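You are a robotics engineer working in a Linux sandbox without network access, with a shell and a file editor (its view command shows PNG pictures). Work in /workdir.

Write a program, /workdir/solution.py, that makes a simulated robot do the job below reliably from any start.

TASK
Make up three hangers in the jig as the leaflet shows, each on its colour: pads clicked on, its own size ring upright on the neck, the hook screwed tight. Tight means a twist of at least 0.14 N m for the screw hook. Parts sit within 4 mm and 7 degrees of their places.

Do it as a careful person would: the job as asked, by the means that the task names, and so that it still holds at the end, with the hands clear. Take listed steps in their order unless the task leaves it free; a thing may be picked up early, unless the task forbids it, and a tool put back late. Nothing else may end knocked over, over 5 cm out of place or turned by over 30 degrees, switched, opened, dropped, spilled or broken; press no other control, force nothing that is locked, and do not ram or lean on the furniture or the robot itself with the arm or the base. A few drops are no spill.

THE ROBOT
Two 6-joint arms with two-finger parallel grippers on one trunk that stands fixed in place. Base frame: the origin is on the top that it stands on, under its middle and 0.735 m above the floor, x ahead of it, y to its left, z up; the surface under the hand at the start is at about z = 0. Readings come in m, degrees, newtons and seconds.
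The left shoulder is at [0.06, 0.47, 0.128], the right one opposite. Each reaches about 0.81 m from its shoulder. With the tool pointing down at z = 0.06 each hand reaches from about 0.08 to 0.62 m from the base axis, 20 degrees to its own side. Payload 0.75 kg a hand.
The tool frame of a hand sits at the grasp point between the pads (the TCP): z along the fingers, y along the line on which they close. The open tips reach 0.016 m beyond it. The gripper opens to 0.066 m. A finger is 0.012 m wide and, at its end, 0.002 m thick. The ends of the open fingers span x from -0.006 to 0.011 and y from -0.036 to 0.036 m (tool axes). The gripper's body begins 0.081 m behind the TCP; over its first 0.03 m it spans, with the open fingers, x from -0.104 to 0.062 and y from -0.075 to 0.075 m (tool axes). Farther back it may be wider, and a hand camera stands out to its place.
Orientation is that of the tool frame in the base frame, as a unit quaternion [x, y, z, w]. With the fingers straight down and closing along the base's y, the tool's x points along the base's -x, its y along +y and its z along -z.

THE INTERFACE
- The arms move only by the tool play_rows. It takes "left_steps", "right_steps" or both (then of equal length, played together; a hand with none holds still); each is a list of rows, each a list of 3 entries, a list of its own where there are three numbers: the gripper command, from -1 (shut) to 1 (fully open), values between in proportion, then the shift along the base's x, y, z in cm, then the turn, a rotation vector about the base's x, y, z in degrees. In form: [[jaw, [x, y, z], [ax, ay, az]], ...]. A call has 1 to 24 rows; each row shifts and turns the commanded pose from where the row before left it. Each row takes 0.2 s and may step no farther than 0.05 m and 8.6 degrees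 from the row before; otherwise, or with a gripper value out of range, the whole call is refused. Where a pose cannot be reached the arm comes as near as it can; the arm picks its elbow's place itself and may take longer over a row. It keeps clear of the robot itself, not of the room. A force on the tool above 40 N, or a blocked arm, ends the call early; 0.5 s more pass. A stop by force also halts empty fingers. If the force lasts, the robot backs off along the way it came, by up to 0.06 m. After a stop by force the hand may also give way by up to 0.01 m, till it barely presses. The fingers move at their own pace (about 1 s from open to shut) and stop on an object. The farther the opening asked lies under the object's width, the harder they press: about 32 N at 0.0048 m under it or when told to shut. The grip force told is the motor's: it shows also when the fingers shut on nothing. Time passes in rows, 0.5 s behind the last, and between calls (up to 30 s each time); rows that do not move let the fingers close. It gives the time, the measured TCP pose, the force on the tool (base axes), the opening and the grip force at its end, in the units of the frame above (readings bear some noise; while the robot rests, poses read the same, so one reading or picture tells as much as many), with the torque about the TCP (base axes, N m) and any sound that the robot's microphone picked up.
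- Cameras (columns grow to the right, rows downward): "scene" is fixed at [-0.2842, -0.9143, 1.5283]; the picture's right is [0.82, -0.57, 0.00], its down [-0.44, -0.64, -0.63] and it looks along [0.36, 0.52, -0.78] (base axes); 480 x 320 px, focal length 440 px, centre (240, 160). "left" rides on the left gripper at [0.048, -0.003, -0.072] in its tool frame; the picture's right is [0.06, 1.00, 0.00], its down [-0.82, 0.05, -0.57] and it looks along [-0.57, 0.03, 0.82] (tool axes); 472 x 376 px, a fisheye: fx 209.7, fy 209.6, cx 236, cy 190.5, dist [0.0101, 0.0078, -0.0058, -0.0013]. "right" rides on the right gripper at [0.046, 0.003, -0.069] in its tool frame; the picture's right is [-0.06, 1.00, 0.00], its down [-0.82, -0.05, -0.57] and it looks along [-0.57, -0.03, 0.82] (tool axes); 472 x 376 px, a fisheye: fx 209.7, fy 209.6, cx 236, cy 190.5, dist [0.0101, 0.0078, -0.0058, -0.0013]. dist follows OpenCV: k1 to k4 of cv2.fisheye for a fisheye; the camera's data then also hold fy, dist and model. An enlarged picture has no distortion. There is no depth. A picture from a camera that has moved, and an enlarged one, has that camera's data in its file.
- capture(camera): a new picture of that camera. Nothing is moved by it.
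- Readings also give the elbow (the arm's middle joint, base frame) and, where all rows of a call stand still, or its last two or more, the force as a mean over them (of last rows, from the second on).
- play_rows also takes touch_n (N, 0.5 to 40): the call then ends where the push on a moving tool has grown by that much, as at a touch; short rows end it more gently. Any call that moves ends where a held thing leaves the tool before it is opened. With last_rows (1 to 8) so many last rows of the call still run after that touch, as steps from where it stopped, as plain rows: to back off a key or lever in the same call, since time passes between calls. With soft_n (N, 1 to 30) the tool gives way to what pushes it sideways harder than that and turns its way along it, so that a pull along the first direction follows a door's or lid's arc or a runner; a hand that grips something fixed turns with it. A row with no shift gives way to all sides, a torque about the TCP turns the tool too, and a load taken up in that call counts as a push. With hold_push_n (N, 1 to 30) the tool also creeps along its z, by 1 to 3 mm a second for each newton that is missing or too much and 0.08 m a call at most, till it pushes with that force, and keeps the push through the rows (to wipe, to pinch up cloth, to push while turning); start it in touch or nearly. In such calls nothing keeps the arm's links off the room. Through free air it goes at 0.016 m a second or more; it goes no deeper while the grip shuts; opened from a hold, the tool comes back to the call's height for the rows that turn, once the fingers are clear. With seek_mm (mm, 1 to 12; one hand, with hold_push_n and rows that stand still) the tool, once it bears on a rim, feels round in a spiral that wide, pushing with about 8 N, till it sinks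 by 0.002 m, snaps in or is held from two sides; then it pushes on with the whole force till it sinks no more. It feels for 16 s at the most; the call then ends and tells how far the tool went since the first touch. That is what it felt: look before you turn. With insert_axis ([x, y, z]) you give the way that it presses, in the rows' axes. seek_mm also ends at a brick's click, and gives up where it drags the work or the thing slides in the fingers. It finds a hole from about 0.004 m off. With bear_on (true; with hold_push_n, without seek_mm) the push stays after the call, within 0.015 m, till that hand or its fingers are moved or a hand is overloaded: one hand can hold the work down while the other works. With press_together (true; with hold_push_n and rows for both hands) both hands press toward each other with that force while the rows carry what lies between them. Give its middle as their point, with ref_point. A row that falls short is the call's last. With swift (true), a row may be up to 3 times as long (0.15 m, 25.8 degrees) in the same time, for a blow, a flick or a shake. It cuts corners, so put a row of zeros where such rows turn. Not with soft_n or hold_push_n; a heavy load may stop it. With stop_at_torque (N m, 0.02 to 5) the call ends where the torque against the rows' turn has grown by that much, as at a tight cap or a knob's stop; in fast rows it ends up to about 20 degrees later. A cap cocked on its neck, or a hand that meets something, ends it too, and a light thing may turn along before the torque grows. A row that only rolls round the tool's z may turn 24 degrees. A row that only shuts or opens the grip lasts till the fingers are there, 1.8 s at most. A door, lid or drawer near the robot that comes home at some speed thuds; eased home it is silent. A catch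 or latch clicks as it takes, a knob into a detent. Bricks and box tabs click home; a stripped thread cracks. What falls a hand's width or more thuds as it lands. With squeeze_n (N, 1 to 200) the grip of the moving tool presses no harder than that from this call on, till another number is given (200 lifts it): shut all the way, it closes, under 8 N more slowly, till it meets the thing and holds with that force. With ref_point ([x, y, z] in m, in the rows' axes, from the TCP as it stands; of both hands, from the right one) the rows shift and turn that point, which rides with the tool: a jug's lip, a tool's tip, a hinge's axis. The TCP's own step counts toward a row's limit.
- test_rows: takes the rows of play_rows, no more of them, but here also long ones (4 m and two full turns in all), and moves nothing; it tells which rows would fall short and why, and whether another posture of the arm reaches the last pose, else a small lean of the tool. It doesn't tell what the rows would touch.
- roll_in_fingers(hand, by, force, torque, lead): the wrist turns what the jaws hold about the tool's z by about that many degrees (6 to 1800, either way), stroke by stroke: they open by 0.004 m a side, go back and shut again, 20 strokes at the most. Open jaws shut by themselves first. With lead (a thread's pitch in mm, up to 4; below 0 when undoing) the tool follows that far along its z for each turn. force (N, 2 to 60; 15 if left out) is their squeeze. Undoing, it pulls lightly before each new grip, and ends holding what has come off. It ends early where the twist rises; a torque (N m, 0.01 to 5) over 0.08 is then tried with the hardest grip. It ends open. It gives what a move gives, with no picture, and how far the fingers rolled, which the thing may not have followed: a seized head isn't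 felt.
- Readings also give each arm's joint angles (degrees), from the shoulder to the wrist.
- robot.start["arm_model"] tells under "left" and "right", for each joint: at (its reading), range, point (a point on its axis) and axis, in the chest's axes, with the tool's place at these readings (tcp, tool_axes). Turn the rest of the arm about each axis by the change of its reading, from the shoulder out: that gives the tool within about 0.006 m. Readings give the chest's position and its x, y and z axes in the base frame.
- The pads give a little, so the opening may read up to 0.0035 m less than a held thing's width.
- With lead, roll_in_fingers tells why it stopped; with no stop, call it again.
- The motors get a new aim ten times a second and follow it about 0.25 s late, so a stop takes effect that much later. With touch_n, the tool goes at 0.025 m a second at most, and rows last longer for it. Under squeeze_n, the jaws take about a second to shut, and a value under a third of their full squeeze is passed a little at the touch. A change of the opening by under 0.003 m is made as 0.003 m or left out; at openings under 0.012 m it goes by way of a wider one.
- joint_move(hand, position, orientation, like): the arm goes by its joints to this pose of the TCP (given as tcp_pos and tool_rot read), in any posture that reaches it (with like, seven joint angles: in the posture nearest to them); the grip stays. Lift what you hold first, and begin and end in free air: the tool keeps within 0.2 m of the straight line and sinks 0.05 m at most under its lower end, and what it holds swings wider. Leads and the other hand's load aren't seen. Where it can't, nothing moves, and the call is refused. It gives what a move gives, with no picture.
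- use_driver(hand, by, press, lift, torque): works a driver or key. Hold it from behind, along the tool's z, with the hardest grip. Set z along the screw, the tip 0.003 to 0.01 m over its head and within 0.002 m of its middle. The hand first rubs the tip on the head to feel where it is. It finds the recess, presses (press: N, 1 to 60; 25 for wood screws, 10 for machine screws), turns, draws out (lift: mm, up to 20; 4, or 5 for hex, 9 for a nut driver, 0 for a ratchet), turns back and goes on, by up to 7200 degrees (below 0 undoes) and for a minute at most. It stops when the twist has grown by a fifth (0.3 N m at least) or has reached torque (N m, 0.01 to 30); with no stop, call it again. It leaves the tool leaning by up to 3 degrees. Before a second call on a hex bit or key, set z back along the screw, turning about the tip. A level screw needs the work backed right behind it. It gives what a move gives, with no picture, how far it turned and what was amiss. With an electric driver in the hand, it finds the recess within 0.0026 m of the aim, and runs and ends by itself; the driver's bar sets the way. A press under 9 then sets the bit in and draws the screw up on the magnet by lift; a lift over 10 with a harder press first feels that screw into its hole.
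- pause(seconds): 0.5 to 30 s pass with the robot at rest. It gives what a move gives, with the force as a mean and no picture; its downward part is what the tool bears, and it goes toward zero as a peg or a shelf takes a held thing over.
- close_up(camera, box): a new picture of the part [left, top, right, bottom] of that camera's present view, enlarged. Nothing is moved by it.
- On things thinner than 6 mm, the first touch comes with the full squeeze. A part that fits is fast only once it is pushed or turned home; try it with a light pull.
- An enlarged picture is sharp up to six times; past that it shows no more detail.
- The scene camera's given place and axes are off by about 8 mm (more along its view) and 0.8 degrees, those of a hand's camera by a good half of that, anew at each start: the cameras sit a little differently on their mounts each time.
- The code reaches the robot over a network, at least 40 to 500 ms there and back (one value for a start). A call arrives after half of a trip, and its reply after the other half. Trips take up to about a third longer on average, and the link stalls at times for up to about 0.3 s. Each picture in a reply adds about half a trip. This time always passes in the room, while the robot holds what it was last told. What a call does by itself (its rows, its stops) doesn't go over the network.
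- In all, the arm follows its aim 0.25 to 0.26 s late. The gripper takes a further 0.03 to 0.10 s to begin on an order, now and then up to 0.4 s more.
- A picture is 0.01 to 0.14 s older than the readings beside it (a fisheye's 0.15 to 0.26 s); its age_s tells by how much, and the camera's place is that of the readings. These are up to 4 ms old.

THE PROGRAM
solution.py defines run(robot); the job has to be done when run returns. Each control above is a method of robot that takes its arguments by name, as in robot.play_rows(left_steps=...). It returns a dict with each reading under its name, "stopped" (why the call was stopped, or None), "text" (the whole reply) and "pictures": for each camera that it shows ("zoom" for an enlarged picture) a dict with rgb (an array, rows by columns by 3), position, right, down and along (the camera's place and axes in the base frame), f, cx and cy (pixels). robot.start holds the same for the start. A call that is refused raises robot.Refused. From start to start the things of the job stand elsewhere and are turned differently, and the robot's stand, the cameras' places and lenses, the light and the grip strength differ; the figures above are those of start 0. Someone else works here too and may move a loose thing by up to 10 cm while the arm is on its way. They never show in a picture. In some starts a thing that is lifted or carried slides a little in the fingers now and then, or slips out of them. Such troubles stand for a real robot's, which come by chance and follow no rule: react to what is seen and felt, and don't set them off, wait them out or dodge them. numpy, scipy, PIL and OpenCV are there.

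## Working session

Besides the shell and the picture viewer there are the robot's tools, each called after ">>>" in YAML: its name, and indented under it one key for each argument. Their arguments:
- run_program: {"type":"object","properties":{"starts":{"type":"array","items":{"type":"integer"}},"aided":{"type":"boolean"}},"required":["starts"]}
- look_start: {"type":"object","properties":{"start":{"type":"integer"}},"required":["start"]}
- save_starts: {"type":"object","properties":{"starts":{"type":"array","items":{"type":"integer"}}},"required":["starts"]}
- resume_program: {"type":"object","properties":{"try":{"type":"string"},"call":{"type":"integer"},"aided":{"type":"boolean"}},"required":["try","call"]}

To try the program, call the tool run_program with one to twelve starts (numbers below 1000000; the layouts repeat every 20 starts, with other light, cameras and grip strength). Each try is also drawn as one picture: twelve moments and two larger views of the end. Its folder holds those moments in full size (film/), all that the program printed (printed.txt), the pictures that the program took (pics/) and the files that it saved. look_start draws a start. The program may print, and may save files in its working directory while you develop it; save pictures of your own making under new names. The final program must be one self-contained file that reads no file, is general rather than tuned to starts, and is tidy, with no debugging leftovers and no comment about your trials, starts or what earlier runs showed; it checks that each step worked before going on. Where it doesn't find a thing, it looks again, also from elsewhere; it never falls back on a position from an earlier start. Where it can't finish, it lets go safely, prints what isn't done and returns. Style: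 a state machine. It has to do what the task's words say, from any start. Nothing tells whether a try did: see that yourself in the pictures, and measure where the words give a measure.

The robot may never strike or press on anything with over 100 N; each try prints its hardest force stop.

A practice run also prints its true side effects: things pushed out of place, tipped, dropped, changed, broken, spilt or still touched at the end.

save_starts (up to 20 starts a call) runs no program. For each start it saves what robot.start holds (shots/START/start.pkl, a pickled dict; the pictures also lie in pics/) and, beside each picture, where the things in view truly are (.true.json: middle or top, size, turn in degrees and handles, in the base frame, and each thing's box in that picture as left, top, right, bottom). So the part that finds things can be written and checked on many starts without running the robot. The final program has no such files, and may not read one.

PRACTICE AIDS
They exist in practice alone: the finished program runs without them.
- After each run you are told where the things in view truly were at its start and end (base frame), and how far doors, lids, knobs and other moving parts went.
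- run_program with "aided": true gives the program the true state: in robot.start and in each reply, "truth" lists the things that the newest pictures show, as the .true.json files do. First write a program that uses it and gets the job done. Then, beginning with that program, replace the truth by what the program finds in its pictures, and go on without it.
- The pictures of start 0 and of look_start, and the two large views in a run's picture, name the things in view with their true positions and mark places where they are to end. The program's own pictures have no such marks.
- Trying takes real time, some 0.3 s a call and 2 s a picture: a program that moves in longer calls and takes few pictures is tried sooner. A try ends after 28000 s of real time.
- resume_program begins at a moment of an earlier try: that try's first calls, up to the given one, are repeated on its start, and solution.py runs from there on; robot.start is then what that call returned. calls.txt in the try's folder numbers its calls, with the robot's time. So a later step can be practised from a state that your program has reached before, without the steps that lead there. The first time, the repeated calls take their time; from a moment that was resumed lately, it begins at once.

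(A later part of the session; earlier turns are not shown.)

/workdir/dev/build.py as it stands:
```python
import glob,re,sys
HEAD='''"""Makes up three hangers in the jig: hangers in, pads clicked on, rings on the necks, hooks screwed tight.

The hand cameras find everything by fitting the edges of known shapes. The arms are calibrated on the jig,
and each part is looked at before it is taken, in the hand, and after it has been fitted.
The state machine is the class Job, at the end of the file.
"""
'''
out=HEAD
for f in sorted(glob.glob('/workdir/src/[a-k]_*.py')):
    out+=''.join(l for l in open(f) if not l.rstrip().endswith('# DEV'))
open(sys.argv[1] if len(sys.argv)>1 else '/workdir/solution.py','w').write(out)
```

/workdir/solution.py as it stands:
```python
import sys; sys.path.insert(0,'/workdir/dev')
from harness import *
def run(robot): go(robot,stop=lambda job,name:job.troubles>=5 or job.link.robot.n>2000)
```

View /workdir/view/t.png

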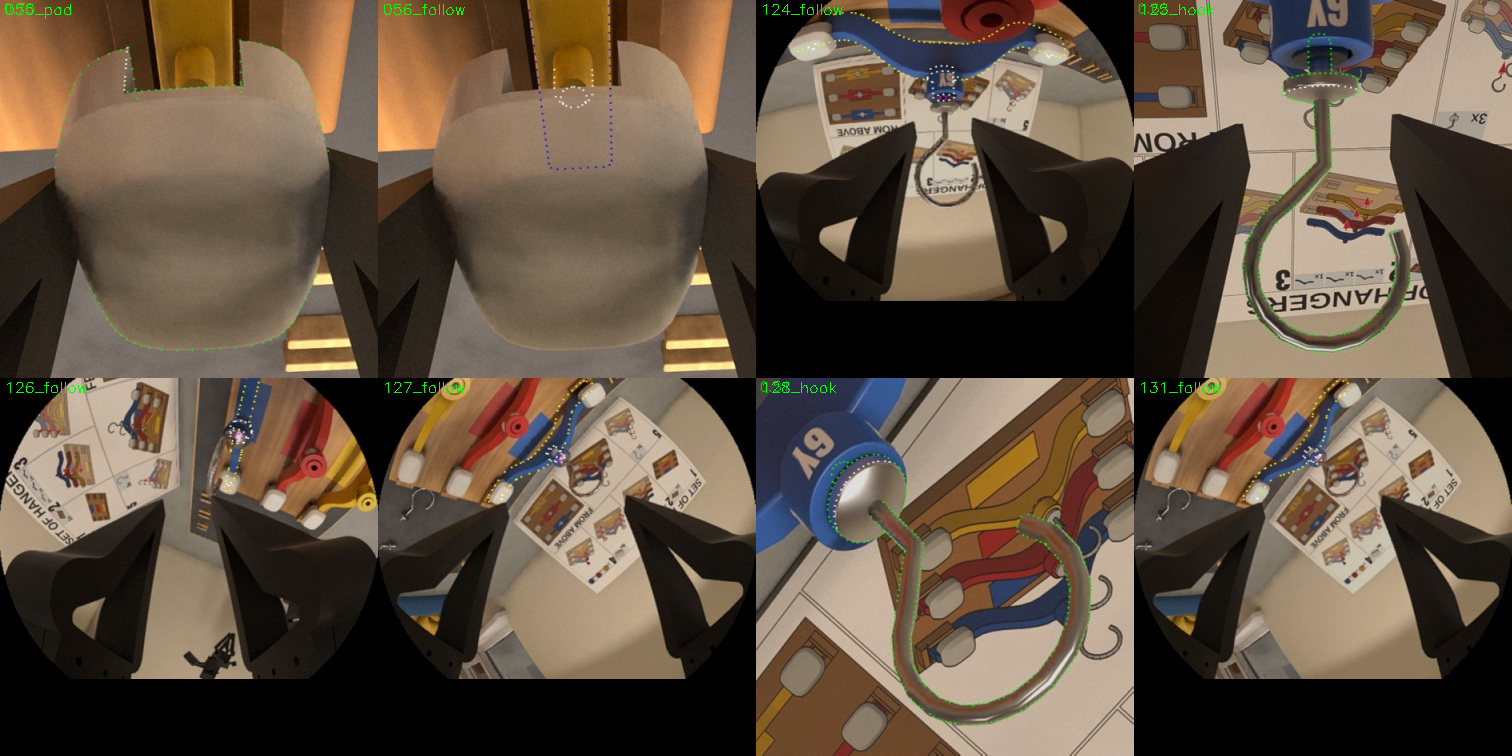

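```bash
cd /workdir; wc -l src/*.py dev/harness.py dev/build.py; cat src/k_job.py
```

```text
   202 src/a_geometry.py
   217 src/b_vision.py
    71 src/c_models.py
    94 src/d_parts.py
   203 src/e_kinematics.py
   322 src/f_arm.py
    93 src/g_setup.py
   102 src/h_kinds.py
   301 src/i_find.py
   120 src/j_plan.py
   579 src/k_job.py
   104 dev/harness.py
    12 dev/build.py
  2420 total
from j_plan import *  # DEV


# ---------------------------------------------------------------------------------------------
# The job
# ---------------------------------------------------------------------------------------------

NAMES = {YELLOW: "yellow", RED: "red", BLUE: "blue"}
THREAD_DEPTH, THREAD_PITCH = 6 * MM, 1 * MM
TWIST = 0.32
SURVEY_SPOTS = [(0, 330), (0, 200), (-110, -60), (110, -60), (110, -220), (-110, -220), (-110, -380), (110, -380),
                (-170, 90), (120, 90), (-130, 440), (110, 440), (-230, -150), (-200, 260)]
DITHER = np.array([(0, 0), (0, 0), (1, 0), (-0.5, 0.9), (-0.5, -0.9), (0, 0), (-1, 0), (0.5, 0.9), (0.5, -0.9)]) * MM

# Heights over a seat, in mm: where the way in starts, where it aims, and under which the part has entered.
ENTRIES = {"hanger": (18, -2.5, 5), "pad": (15, 0.5, 5), "ring": (24, 8.5, 12.5), "hook": (26, 3.5, 9.6)}


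class Seat:
    """Where one part belongs. holder is the seat of the hanger that carries it."""

    def __init__(self, name, kind, colour, offset, holder=None):
        self.name, self.kind, self.colour, self.offset = name, kind, colour, offset
        self.holder = holder or self
        self.part = None
        self.fast = self.done = False
        self.setbacks = self.presses = 0

    @property
    def home(self):
        """Where the seat is meant to be."""
        return self.offset if self.holder is self else self.holder.offset @ self.offset

    @property
    def place(self):
        """Where the seat is, as its hanger stands."""
        return self.offset if self.holder is self else self.holder.part.place @ self.offset

    def misfit(self, place):
        """How far, and by how many degrees, a part at that pose is off the seat."""
        if self.kind in (RING_KIND, HOOK_KIND):
            return norm((place - self.place)[:3, 3]), angle(place[:3, 2], self.place[:3, 2])
        return min((gap(self.place @ twin, place) for twin in self.kind.twins), key=lambda off: off[1])


def make_seats():
    seats = []
    for colour, k in PATCHES.items():
        name = f"{NAMES[colour]} hanger"
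        hanger = Seat(name, HANGER_KIND, colour, pose(np.array([k * PITCH, 0, PLATE_TOP]) * MM, turn(Z * 90)))
        seats += [hanger, Seat(f"ring of the {name}", RING_KIND, colour, pose(Z * COLLAR_TOP * MM), hanger),
                  Seat(f"hook of the {name}", HOOK_KIND, ANY, pose(Z * NECK_TOP * MM), hanger)]
        seats += [Seat(f"a pad of the {name}", PAD_KIND, ANY,
                       pose(np.array([end * PEG_AT, 0, ARM_TOP - CHANNEL_TOP]) * MM), hanger) for end in (-1, 1)]
    return seats


class Job:
    """The state machine. Each state is a method that returns the next one, or raises Trouble."""

    def __init__(self, robot):
        self.link = Link(robot)
        self.arms = [Arm(self.link, side) for side in SHOULDERS]
        self.seats = make_seats()
        self.scene = self.arm = self.seat = self.move = self.held = self.lost_at = None
        self.troubles = self.inspections = self.surveys = 0
        self.awkward = None

    def run(self, state):
        while state:
            try:
                state = state()
            except Trouble as trouble:
                print(f"{state.__name__}: {trouble}")
                self.troubles += 1
                if self.seat:
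                    self.seat.setbacks += 1
                state = None if state == self.finish else self.recover if self.troubles < 40 else self.finish
        undone = [seat.name for seat in self.seats if not seat.done]
        print("Not done: " + ", ".join(undone) if undone else "All three hangers are made up.")

    # Things that several states do

    def room(self, *without):
        """What is in the way, with an allowance for parts that are yet to be found."""
        room = self.scene.room(*without)
        if any(kind is HANGER_KIND for kind, _ in self.scene.missing()):
            room.heights = np.maximum(room.heights, 0.11)
        return room

    def use(self, arm):
        """Parks the arm that is at work, if it is the other one."""
        if self.arm not in (arm, None):
            self.arm.travel(self.room(), park(self.arm))
        self.arm = arm

    def watch(self, spot, distance, slant=0, side=None):
        """Brings the handier camera to bear on a spot. Tells whether either could be."""
        room = self.room()
        options = [(*arm.viewpoint(room, spot, distance, slant, side), arm) for arm in self.arms]
        cost, joints, arm = min(options, key=lambda option: option[0] + (option[2] is not self.arm))
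        if np.isfinite(cost):
            self.use(arm)
            arm.travel(room, joints)
            arm.grip(WIDE)
        return np.isfinite(cost)

    def overview(self):
        return self.arm.overview(self.scene.items())

    def close_view(self, part):
        return self.arm.look(None if part.kind is HANGER_KIND else put(part.place, part.kind.hull))

    def forget(self, part):
        self.scene.parts.remove(part)
        self.lost_at = part.centre
        for seat in self.seats:
            if seat.part is part:
                seat.part, seat.done = None, False

    def loose(self):
        return [part for part in self.scene.parts if not any(seat.part is part for seat in self.seats)]

    def riders(self, holder):
        return [seat.part for seat in self.seats if seat.holder is holder is not seat and seat.part]

    def place_hanger(self, holder, place):
        motion = place @ inv(holder.part.place)
        for part in [holder.part, *self.riders(holder)]:
            part.place = tidy(motion @ part.place)

    def follow_hanger(self, holder, *views):
        """Fits a hanger within its play in the jig, upright or fallen against a rail. Tells whether it is there."""
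        hanger, best = holder.part, None
        upright = min(holder.place @ hanger.kind.twins, key=lambda place: gap(place, hanger.place)[1])
        for lean in (0, -7, 7):
            spread = np.array([0.8 * MM, 0.5 * MM, 0.1 * MM, 1.5 if lean else 0.2, 0.05, 0.2])
            fit = Fit(views, [(hanger.shape, np.eye(4))], upright @ spin(X * lean), spread, (14, 7, 4, 3),
                      self.scene.items(hanger))
            if best is None or fit.share > best.share + 0.04:
                best = fit
            if best.share > 0.85:
                break
        if best.share > 0.5 and best.count > 30:
            self.place_hanger(holder, best.pivot)
            return True
        return False

    def feel_grip(self):
        if abs(self.arm.width - self.move.width) > 4.5 * MM:
            raise Trouble(f"the {self.move.part.kind.name} is not in the fingers")

    def look_in_hand(self):
        """Notes how the part sits in the fingers, between which it may have slid. Returns the view."""
        part = self.move.part
        self.feel_grip()
        part.place = expected = self.arm.tool @ self.held
        view = self.close_view(part)
        axes = view.tool[:3, :3]
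        fit = self.scene.match(view, part, [expected], np.array([2, 0.7, 2]) * MM, (3, 5, 3), 3 * MM, axes=axes)
        if fit.score < part.kind.least_share + 0.2:
            slid = [about(put(view.tool, TIP), turn(axes[:, 1] * tilt)) @ expected for tilt in range(-30, 31, 10)]
            wider = self.scene.match(view, part, slid, np.array([5, 1, 5]) * MM, (5, 8, 5), 7 * MM, axes=axes)
            fit = wider if wider.score > fit.score + 0.05 else fit
        part.place = fit.place if fit.good else expected
        self.held = inv(view.tool) @ part.place
        return view

    def let_go(self):
        arm = self.arm
        arm.grip(min(arm.width + 0.012, WIDE))
        self.held = None
        arm.slide(backed(arm.tool, APPROACH))

    # States: getting to know the place

    def calibrate(self):
        for arm in self.arms:
            calibrate_camera(arm)
        for arm in self.arms:
            calibrate_joints(arm)
            arm.follow([park(arm)])
        self.scene = Scene(self.arms)
        return self.survey

    def survey(self):
        """Looks over the table, again and again from other places, till no part is missing."""
        spots = [np.array([x, y, BOARD_TOP]) * MM for x, y in SURVEY_SPOTS]
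        if self.lost_at is not None:
            self.search_seats()
            spots = sorted([self.lost_at * (X + Y) + Z * BOARD_TOP * MM, *spots],
                           key=lambda spot: norm(spot - self.lost_at))
        self.surveys += 1
        for distance, slant, offset in ((0.28, 0, 0), (0.24, 24, 0.08), (0.3, 30, -0.08)):
            for spot in spots:
                if not self.scene.missing():
                    return self.choose
                spot = spot + turn(Z * 55 * self.surveys) @ X * offset
                on_jig = self.lost_at is not None and abs(spot[1]) < 0.25
                if self.watch(spot, distance, slant):
                    self.scene.search(self.arm, spot, (14 * MM, 42 * MM) if on_jig else (14 * MM,))
        return self.choose

    def search_seats(self):
        """A part that was lost near its seat may have come to rest on it."""
        for seat in self.seats:
            if (seat.holder is not seat and seat.holder.part and not seat.part
                    and self.scene.lacks(seat.kind, seat.colour) and norm(seat.place[:3, 3] - self.lost_at) < 0.07
                    and self.watch(put(seat.place, seat.kind.middle), 0.22, 36)):
                self.follow_hanger(seat.holder, self.overview())
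                turns = [Z * yaw for yaw in range(0, 360, 20)] if seat.kind is HOOK_KIND else np.outer((0, -20, 20), Y)
                places = [lifted(seat.place, height * MM) @ spin(way) for height in (6, 0, 15) for way in turns]
                part = self.scene.examine(self.arm, seat.kind, seat.colour, places)
                if part and part.top_known and np.less(seat.misfit(part.place), (9 * MM, 10)).all():
                    seat.part, seat.fast = part, seat.kind is RING_KIND

    def make_room(self):
        """Moves aside the small parts that would be hard to get at once the jig is full."""
        if self.awkward is None:
            full = Room([(seat.kind.shapes[seat.colour], seat.home) for seat in self.seats], self.scene.ground)
            self.awkward = [part for part in self.loose() if part.kind is not HANGER_KIND and
                            ease(self.arms, full, part) > ease(self.arms, self.scene.room(part), part) + 2 * REGRIP]
        while self.awkward:
            part = self.awkward.pop()
            self.move = part in self.scene.parts and plan_move(self.arms, self.scene, [part])
            if self.move:
                return self.approach
        return self.choose

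    def read_ring(self):
        """Reads the lettering of a ring, which tells its top from its bottom."""
        ring = self.move.part
        standing = abs(ring.place[2, 2]) > 0.6
        for side in (None, 0, 120, 240, 60, 180, 300):
            if self.watch(ring.centre, 0.18, 48 if standing else 0 if side is None else 24, side):
                self.overview()
                view = self.close_view(ring)
                if not self.scene.match(view, ring, [ring.place], 3 * MM, 8, 5 * MM, True).good:
                    self.forget(ring)
                    return self.survey
                self.scene.read_top(view, ring)
                if ring.top_known:
                    return self.choose
        ring.top_known = True
        return self.choose

    def choose(self):
        """Takes the next step of the leaflet: hangers, then pads, then rings, then hooks."""
        if self.awkward != []:
            return self.make_room
        seats = [seat for seat in self.seats
                 if not seat.done and seat.setbacks < 8 and (seat.holder is seat or seat.holder.part)]
        if not seats:
            return self.inspect
        self.seat = seat = min(seats, key=lambda seat: (KINDS.index(seat.kind), -round(seat.place[1, 3], 1),
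                                                        -seat.place[0, 3]))
        if seat.part:
            return self.check
        parts = [part for part in self.loose() if part.kind is seat.kind and part.colour == seat.colour]
        if not parts:
            seat.setbacks += 3
            return self.survey
        goals = seat.place[None]
        if seat.kind is HOOK_KIND:
            yaws = range(0, 180, 180 if seat.setbacks < 3 else 15)
            goals = np.array([lifted(seat.place, THREAD_DEPTH) @ spin(Z * yaw) for yaw in yaws])
        self.move = plan_move(self.arms, self.scene, parts, goals) or self.clearing(parts)
        seat.setbacks += 0.5
        return self.approach if self.move.part.top_known else self.read_ring

    def clearing(self, parts):
        """A move that takes a loose part away from those that cannot be got at."""
        for other in self.loose():
            if other not in parts and min(norm(other.centre - part.centre) for part in parts) < 0.09:
                move = plan_move(self.arms, self.scene, [other])
                if move:
                    return move
        if self.seat.setbacks > 3:
            self.forget(parts[0])
        raise Trouble(f"there is no way to fetch the {self.seat.name}")

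    # States: fetching a part

    def approach(self):
        move, part, arm = self.move, self.move.part, self.move.arm
        self.use(arm)
        arm.opening = min(move.width + 0.014, WIDE)
        arm.travel(self.room(), arm.kinematics.joints(backed(part.place @ move.grip, APPROACH + 5 * MM)))
        expected, view = part.place, self.overview()
        view = view if part.kind is HANGER_KIND else self.close_view(part)
        places = [expected]
        if part.kind is PAD_KIND:
            places.append(expected @ about(part.kind.middle, turn(X * 180)))
        if not self.scene.match(view, part, places, 3 * MM, 6, 5 * MM, True).good:
            self.forget(part)
            return self.survey
        room, tool = self.scene.room(part), lifted(part.place @ move.grip, 1.5 * MM)
        if gap(expected, part.place)[0] > 8 * MM or np.isinf(strain(arm, room, tool, move.width)):
            return self.choose
        if not room.admits(tool, arm.opening, 2 * MM, 0):
            arm.grip(move.width + 7 * MM)
        return self.grasp

    def grasp(self):
        move, part, arm = self.move, self.move.part, self.arm
        tool = part.place @ move.grip
        if not (arm.slide(backed(tool, 0.012)) and arm.slide(tool, 0.004)):
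            raise Trouble("the fingers ran into something")
        arm.pinch()
        self.feel_grip()
        held = inv(arm.tool) @ part.place
        self.held = pose(-Y * (held @ move.grip)[1, 3]) @ held
        arm.slide(lifted(arm.tool, APPROACH))
        self.look_in_hand()
        return self.carry

    def carry(self):
        """Brings the part over its goal, and looks at both."""
        move, part, arm = self.move, self.move.part, self.arm
        room = self.scene.room(part)
        goals = move.goal @ part.kind.twins
        costs = strain(arm, room, lifted(goals, 3 * MM) @ inv(self.held), move.width)
        if np.isinf(costs.min()):
            raise Trouble("the grip does not suit the goal")
        move.goal = goals[np.argmin(costs)]
        arm.travel(room, arm.kinematics.joints(lifted(move.goal, 0.03) @ inv(self.held)),
                   put(self.held, part.kind.points))
        return self.insert if move.final else self.put_down

    def put_down(self):
        part, arm = self.move.part, self.arm
        self.look_in_hand()
        tool = self.move.goal @ inv(self.held)
        arm.slide(lifted(tool, 0.012))
        arm.slide(lifted(tool, -1 * MM), 0.004)
        self.feel_grip()
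        part.place = self.move.goal
        self.let_go()
        return self.choose

    # States: fitting it

    def sight_seat(self):
        """Looks at the seat and at the part in the hand. Returns the tool pose that joins them."""
        seat, part = self.seat, self.move.part
        part.place = self.arm.tool @ self.held
        view = self.overview()
        close = self.look_in_hand()
        if seat.holder is not seat:
            self.follow_hanger(seat.holder, view, close)
        yaw = heading((inv(seat.place) @ self.move.goal)[:3, 0])
        return seat.place @ spin(Z * yaw) @ inv(self.held)

    def insert(self):
        """Dips the part towards its seat, each time a little elsewhere, till it enters."""
        seat, part, arm = self.seat, self.move.part, self.arm
        start, aim, entered = np.multiply(ENTRIES[part.kind.name], MM)
        self.link.sounds.clear()
        for attempt in range(30):
            if attempt % 5 == 0:
                home = self.sight_seat()
                axis = seat.place[:3, 2]
            offset = np.append(DITHER[attempt % len(DITHER)], 0) * (1 + attempt // 18)
            arm.slide(pose(offset + axis * start) @ home)
            if self.height_over_seat() > start + 4 * MM:
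                raise Trouble(f"something is in the way of the {seat.name}")
            arm.slide(pose(offset + axis * aim) @ home, 0.004)
            if self.link.heard("snap") or self.height_over_seat() < entered:
                break
            arm.slide(pose(axis * (start + 8 * MM)) @ home)
            arm.anchor()
        else:
            raise Trouble(f"the {part.kind.name} does not enter")
        if part.kind is RING_KIND:
            arm.slide(pose(axis * 1.5 * MM) @ home, 0.004)
        elif part.kind is PAD_KIND:
            arm.shift(-axis * 5 * MM)
            arm.play([arm.neutral])
        part.place = home @ self.held
        if part.kind is HOOK_KIND:
            part.place = pose(axis * THREAD_DEPTH) @ part.place
        seat.part, seat.fast = part, part.kind in (HANGER_KIND, RING_KIND) or self.link.heard("snap")
        self.let_go()
        return self.check

    def height_over_seat(self):
        self.feel_grip()
        return put(inv(self.seat.place) @ self.arm.tool, self.held[:3, 3])[2]

    def sight_part(self):
        """Finds the part on its seat, from where the arm is or else from other places."""
        seat, part = self.seat, self.seat.part
        for side in (None, 180, 120, 240, 0):
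            if side is not None and not self.watch(part.centre, 0.22, 48 if part.kind is HOOK_KIND else 24, side):
                continue
            view = self.overview()
            if part.kind is HANGER_KIND:
                if self.follow_hanger(seat, view):
                    return True
                continue
            self.follow_hanger(seat.holder, view)
            view = self.close_view(part)
            places = [part.place @ spin(Z * yaw) for yaw in range(0, 360, 20 if part.kind is HOOK_KIND else 360)]
            if self.scene.match(view, part, places, 2 * MM, (2, 2, 8), 5 * MM).good:
                return True
        return False

    def check(self):
        """Sees how the part sits, and what is left to do about it."""
        seat, part = self.seat, self.seat.part
        seen = self.sight_part() and seat.misfit(part.place)[0] < 10 * MM
        if not (seen or seat.fast and part.kind in (PAD_KIND, HOOK_KIND)):
            self.forget(part)
            raise Trouble(f"the {seat.name} is not where it was put")
        if angle(seat.holder.part.place[:3, 2], Z) > 3.5 and seat.setbacks < 6:
            return self.straighten
        if not seat.fast:
            return self.press if part.kind is PAD_KIND else self.screw
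        distance, degrees = seat.misfit(part.place)
        if distance > 3.5 * MM or degrees > 6.5:
            if part.kind is RING_KIND:
                seat.part = None
            raise Trouble(f"the {seat.name} is off by {distance / MM:.1f} mm and {degrees:.0f} degrees")
        seat.done = True
        return self.choose

    def press(self):
        """Presses a pad home with the shut fingertips."""
        seat, pad = self.seat, self.seat.part
        room = self.room()
        top = put(seat.place, Z * (PAD_TOP + 5) * MM)
        tools = np.array([pose(top, pointing(yaw, lean)) @ pose(-TIP)
                          for yaw in range(0, 360, 15) for lean in (0, 8, 16, 24)])
        tools = lifted(tools, 4 * MM)
        costs = np.array([strain(arm, room, tools, 0) + (arm is not self.arm) for arm in self.arms])
        costs += np.array([np.abs(arm.kinematics.joints(tools) - arm.joints).max(1) / 300 for arm in self.arms])
        if np.isinf(costs.min()):
            raise Trouble("the pad is out of reach")
        arm, tool = np.unravel_index(np.argmin(costs), costs.shape)
        arm, tool = self.arms[arm], tools[tool]
        self.use(arm)
        arm.travel(room, arm.kinematics.joints(lifted(tool, 0.025)))
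        arm.grip(0.003)
        arm.slide(tool, 0.006)
        self.link.sounds.clear()
        idle = arm.reading("ft_force")[2]
        for _ in range(20):
            if not arm.shift(-Z * 6 * MM) or self.link.heard("snap") or arm.reading("ft_force")[2] - idle > 36:
                break
        seat.fast = self.link.heard("snap")
        arm.slide(lifted(tool, 0.035))
        arm.aim_known = False
        arm.grip(0.045)
        if not seat.fast:
            seat.presses += 1
            if seat.presses % 2 == 0:
                seat.part = None
            raise Trouble("the pad did not click")
        pad.place = min(seat.place @ pad.kind.twins, key=lambda place: gap(place, pad.place)[1])
        return self.check

    def screw(self):
        """Turns a hook by its loop, half a turn at a time, till the twist has risen."""
        seat, hook = self.seat, self.seat.part
        room = self.scene.room(hook)
        arm = min(self.arms, key=lambda arm: crown(arm, room, hook)[0] + 8 * (arm is not self.arm))
        self.use(arm)
        arm.opening = 0.025
        yaw, height = heading((inv(seat.place) @ hook.place)[:3, 0]), put(inv(seat.place), hook.place[:3, 3])[2]
        for stroke in range(17):
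            hook.place = seat.place @ pose(Z * max(height, 0), turn(Z * yaw))
            if seat.fast:
                self.watch(hook.centre, 0.22, 48, heading(hook.place[:3, 1] * -np.sign(hook.place[0, 1])))
                return self.check
            tool = crown(arm, room, hook)[1]
            if tool is None:
                raise Trouble("the hook is out of reach")
            if stroke == 0:
                arm.travel(self.room(), arm.kinematics.joints(lifted(tool, 0.03)))
                self.follow_hanger(seat.holder, self.overview())
            arm.follow([arm.kinematics.joints(lifted(tool, 0.025))])
            arm.slide(tool, 0.006)
            arm.grip(0.005)
            before = arm.joints[5]
            seat.fast = arm.twist(min(188, JOINT_HIGH[5] - before), TWIST)
            turned = arm.joints[5] - before - 8
            across = heading(inv(seat.place)[:3, :3] @ arm.tool[:3, 1]) + 90 + 5
            turned -= wrap(across - (yaw - turned), 180)
            yaw, height = yaw - turned, height - THREAD_PITCH * turned / 360
            arm.grip(0.025)
            arm.slide(lifted(arm.tool, 0.025))
            arm.anchor()
        raise Trouble("the hook does not get tight")

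    def straighten(self):
        """Takes a hanger that leans in the jig by its arch, and sets it upright."""
        holder = self.seat.holder
        hanger, kind = holder.part, HANGER_KIND
        self.seat.setbacks += 1
        upright = min(holder.place @ kind.twins, key=lambda place: gap(place, hanger.place)[1])
        costs = grip_costs(self.arms, self.scene.room(hanger), kind, np.array([upright, hanger.place])).sum(0)
        costs = costs + 10 * kind.costs + [[arm is not self.arm] for arm in self.arms]
        if np.isinf(costs.min()):
            raise Trouble("the hanger cannot be got at")
        arm, grip = np.unravel_index(np.argmin(costs), costs.shape)
        arm, grip = self.arms[arm], kind.grips[grip]
        self.use(arm)
        arm.opening = 0.03
        arm.travel(self.room(), arm.kinematics.joints(backed(hanger.place @ grip, APPROACH)))
        self.follow_hanger(holder, self.overview())
        arm.slide(blend(hanger.place, upright, 0.5) @ grip, 0.006)
        arm.slide(upright @ grip, 0.002)
        arm.pinch()
        arm.slide(lifted(upright @ grip, -2 * MM), 0.002)
        self.place_hanger(holder, upright)
        self.let_go()
        return self.check

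    # States: mishaps, and the end

    def recover(self):
        """Frees the hand. What it holds is set down; what it has lost is looked for."""
        if self.scene is None:
            return self.calibrate if self.troubles < 3 else self.finish
        arm = self.arm
        if arm is None:
            return self.choose
        if self.held is not None and abs(arm.width - self.move.width) < 4.5 * MM:
            return self.unload
        if self.held is not None:
            self.move.part.place = arm.tool @ self.held
            self.forget(self.move.part)
            self.held = None
        arm.grip(min(max(arm.opening, arm.width + 0.012), WIDE))
        arm.withdraw(self.room())
        return self.survey if self.scene.missing() and self.lost_at is not None else self.choose

    def unload(self):
        """Finds the part in the hand a place to rest; failing that, lowers it where it is."""
        move, part, arm = self.move, self.move.part, self.arm
        room = self.scene.room(part)
        arm.withdraw(room)
        rests = rest_places(room, self.scene.ground, part.kind, len(REST_SPOTS))
        costs = strain(arm, room, lifted(rests[:, None] @ part.kind.twins, 3 * MM) @ inv(self.held), move.width)
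        if np.isfinite(costs).any() and move.unloadings < 2:
            move.unloadings += 1
            move.goal, move.final = rests[np.argmin(costs.min(1))], False
            return self.carry
        self.lay_down()
        self.forget(part)
        return self.survey

    def lay_down(self):
        arm, part = self.arm, self.move.part
        drop = self.scene.room(part).headroom(arm.tool, put(self.held, part.kind.points), 0)
        arm.follow(arm.line(arm.tool, lifted(arm.tool, -float(drop))), touch_n=12)
        part.place = arm.tool @ self.held
        self.let_go()

    def inspect(self):
        """Makes sure that no hanger has been left leaning."""
        self.inspections += 1
        holders = [seat for seat in self.seats if seat.holder is seat and seat.done]
        for holder in holders * (self.inspections < 4):
            if self.watch(put(holder.place, Z * 0.03), 0.3) and self.follow_hanger(holder, self.overview()):
                holder.done = angle(holder.part.place[:3, 2], Z) < 3
        return self.finish if all(holder.done for holder in holders) else self.choose

    def finish(self):
        if self.held is not None:
            self.lay_down()
        if self.arm:
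            self.arm.withdraw(self.room())
            self.use(None)


def run(robot):
    job = Job(robot)
    job.run(job.calibrate)
```

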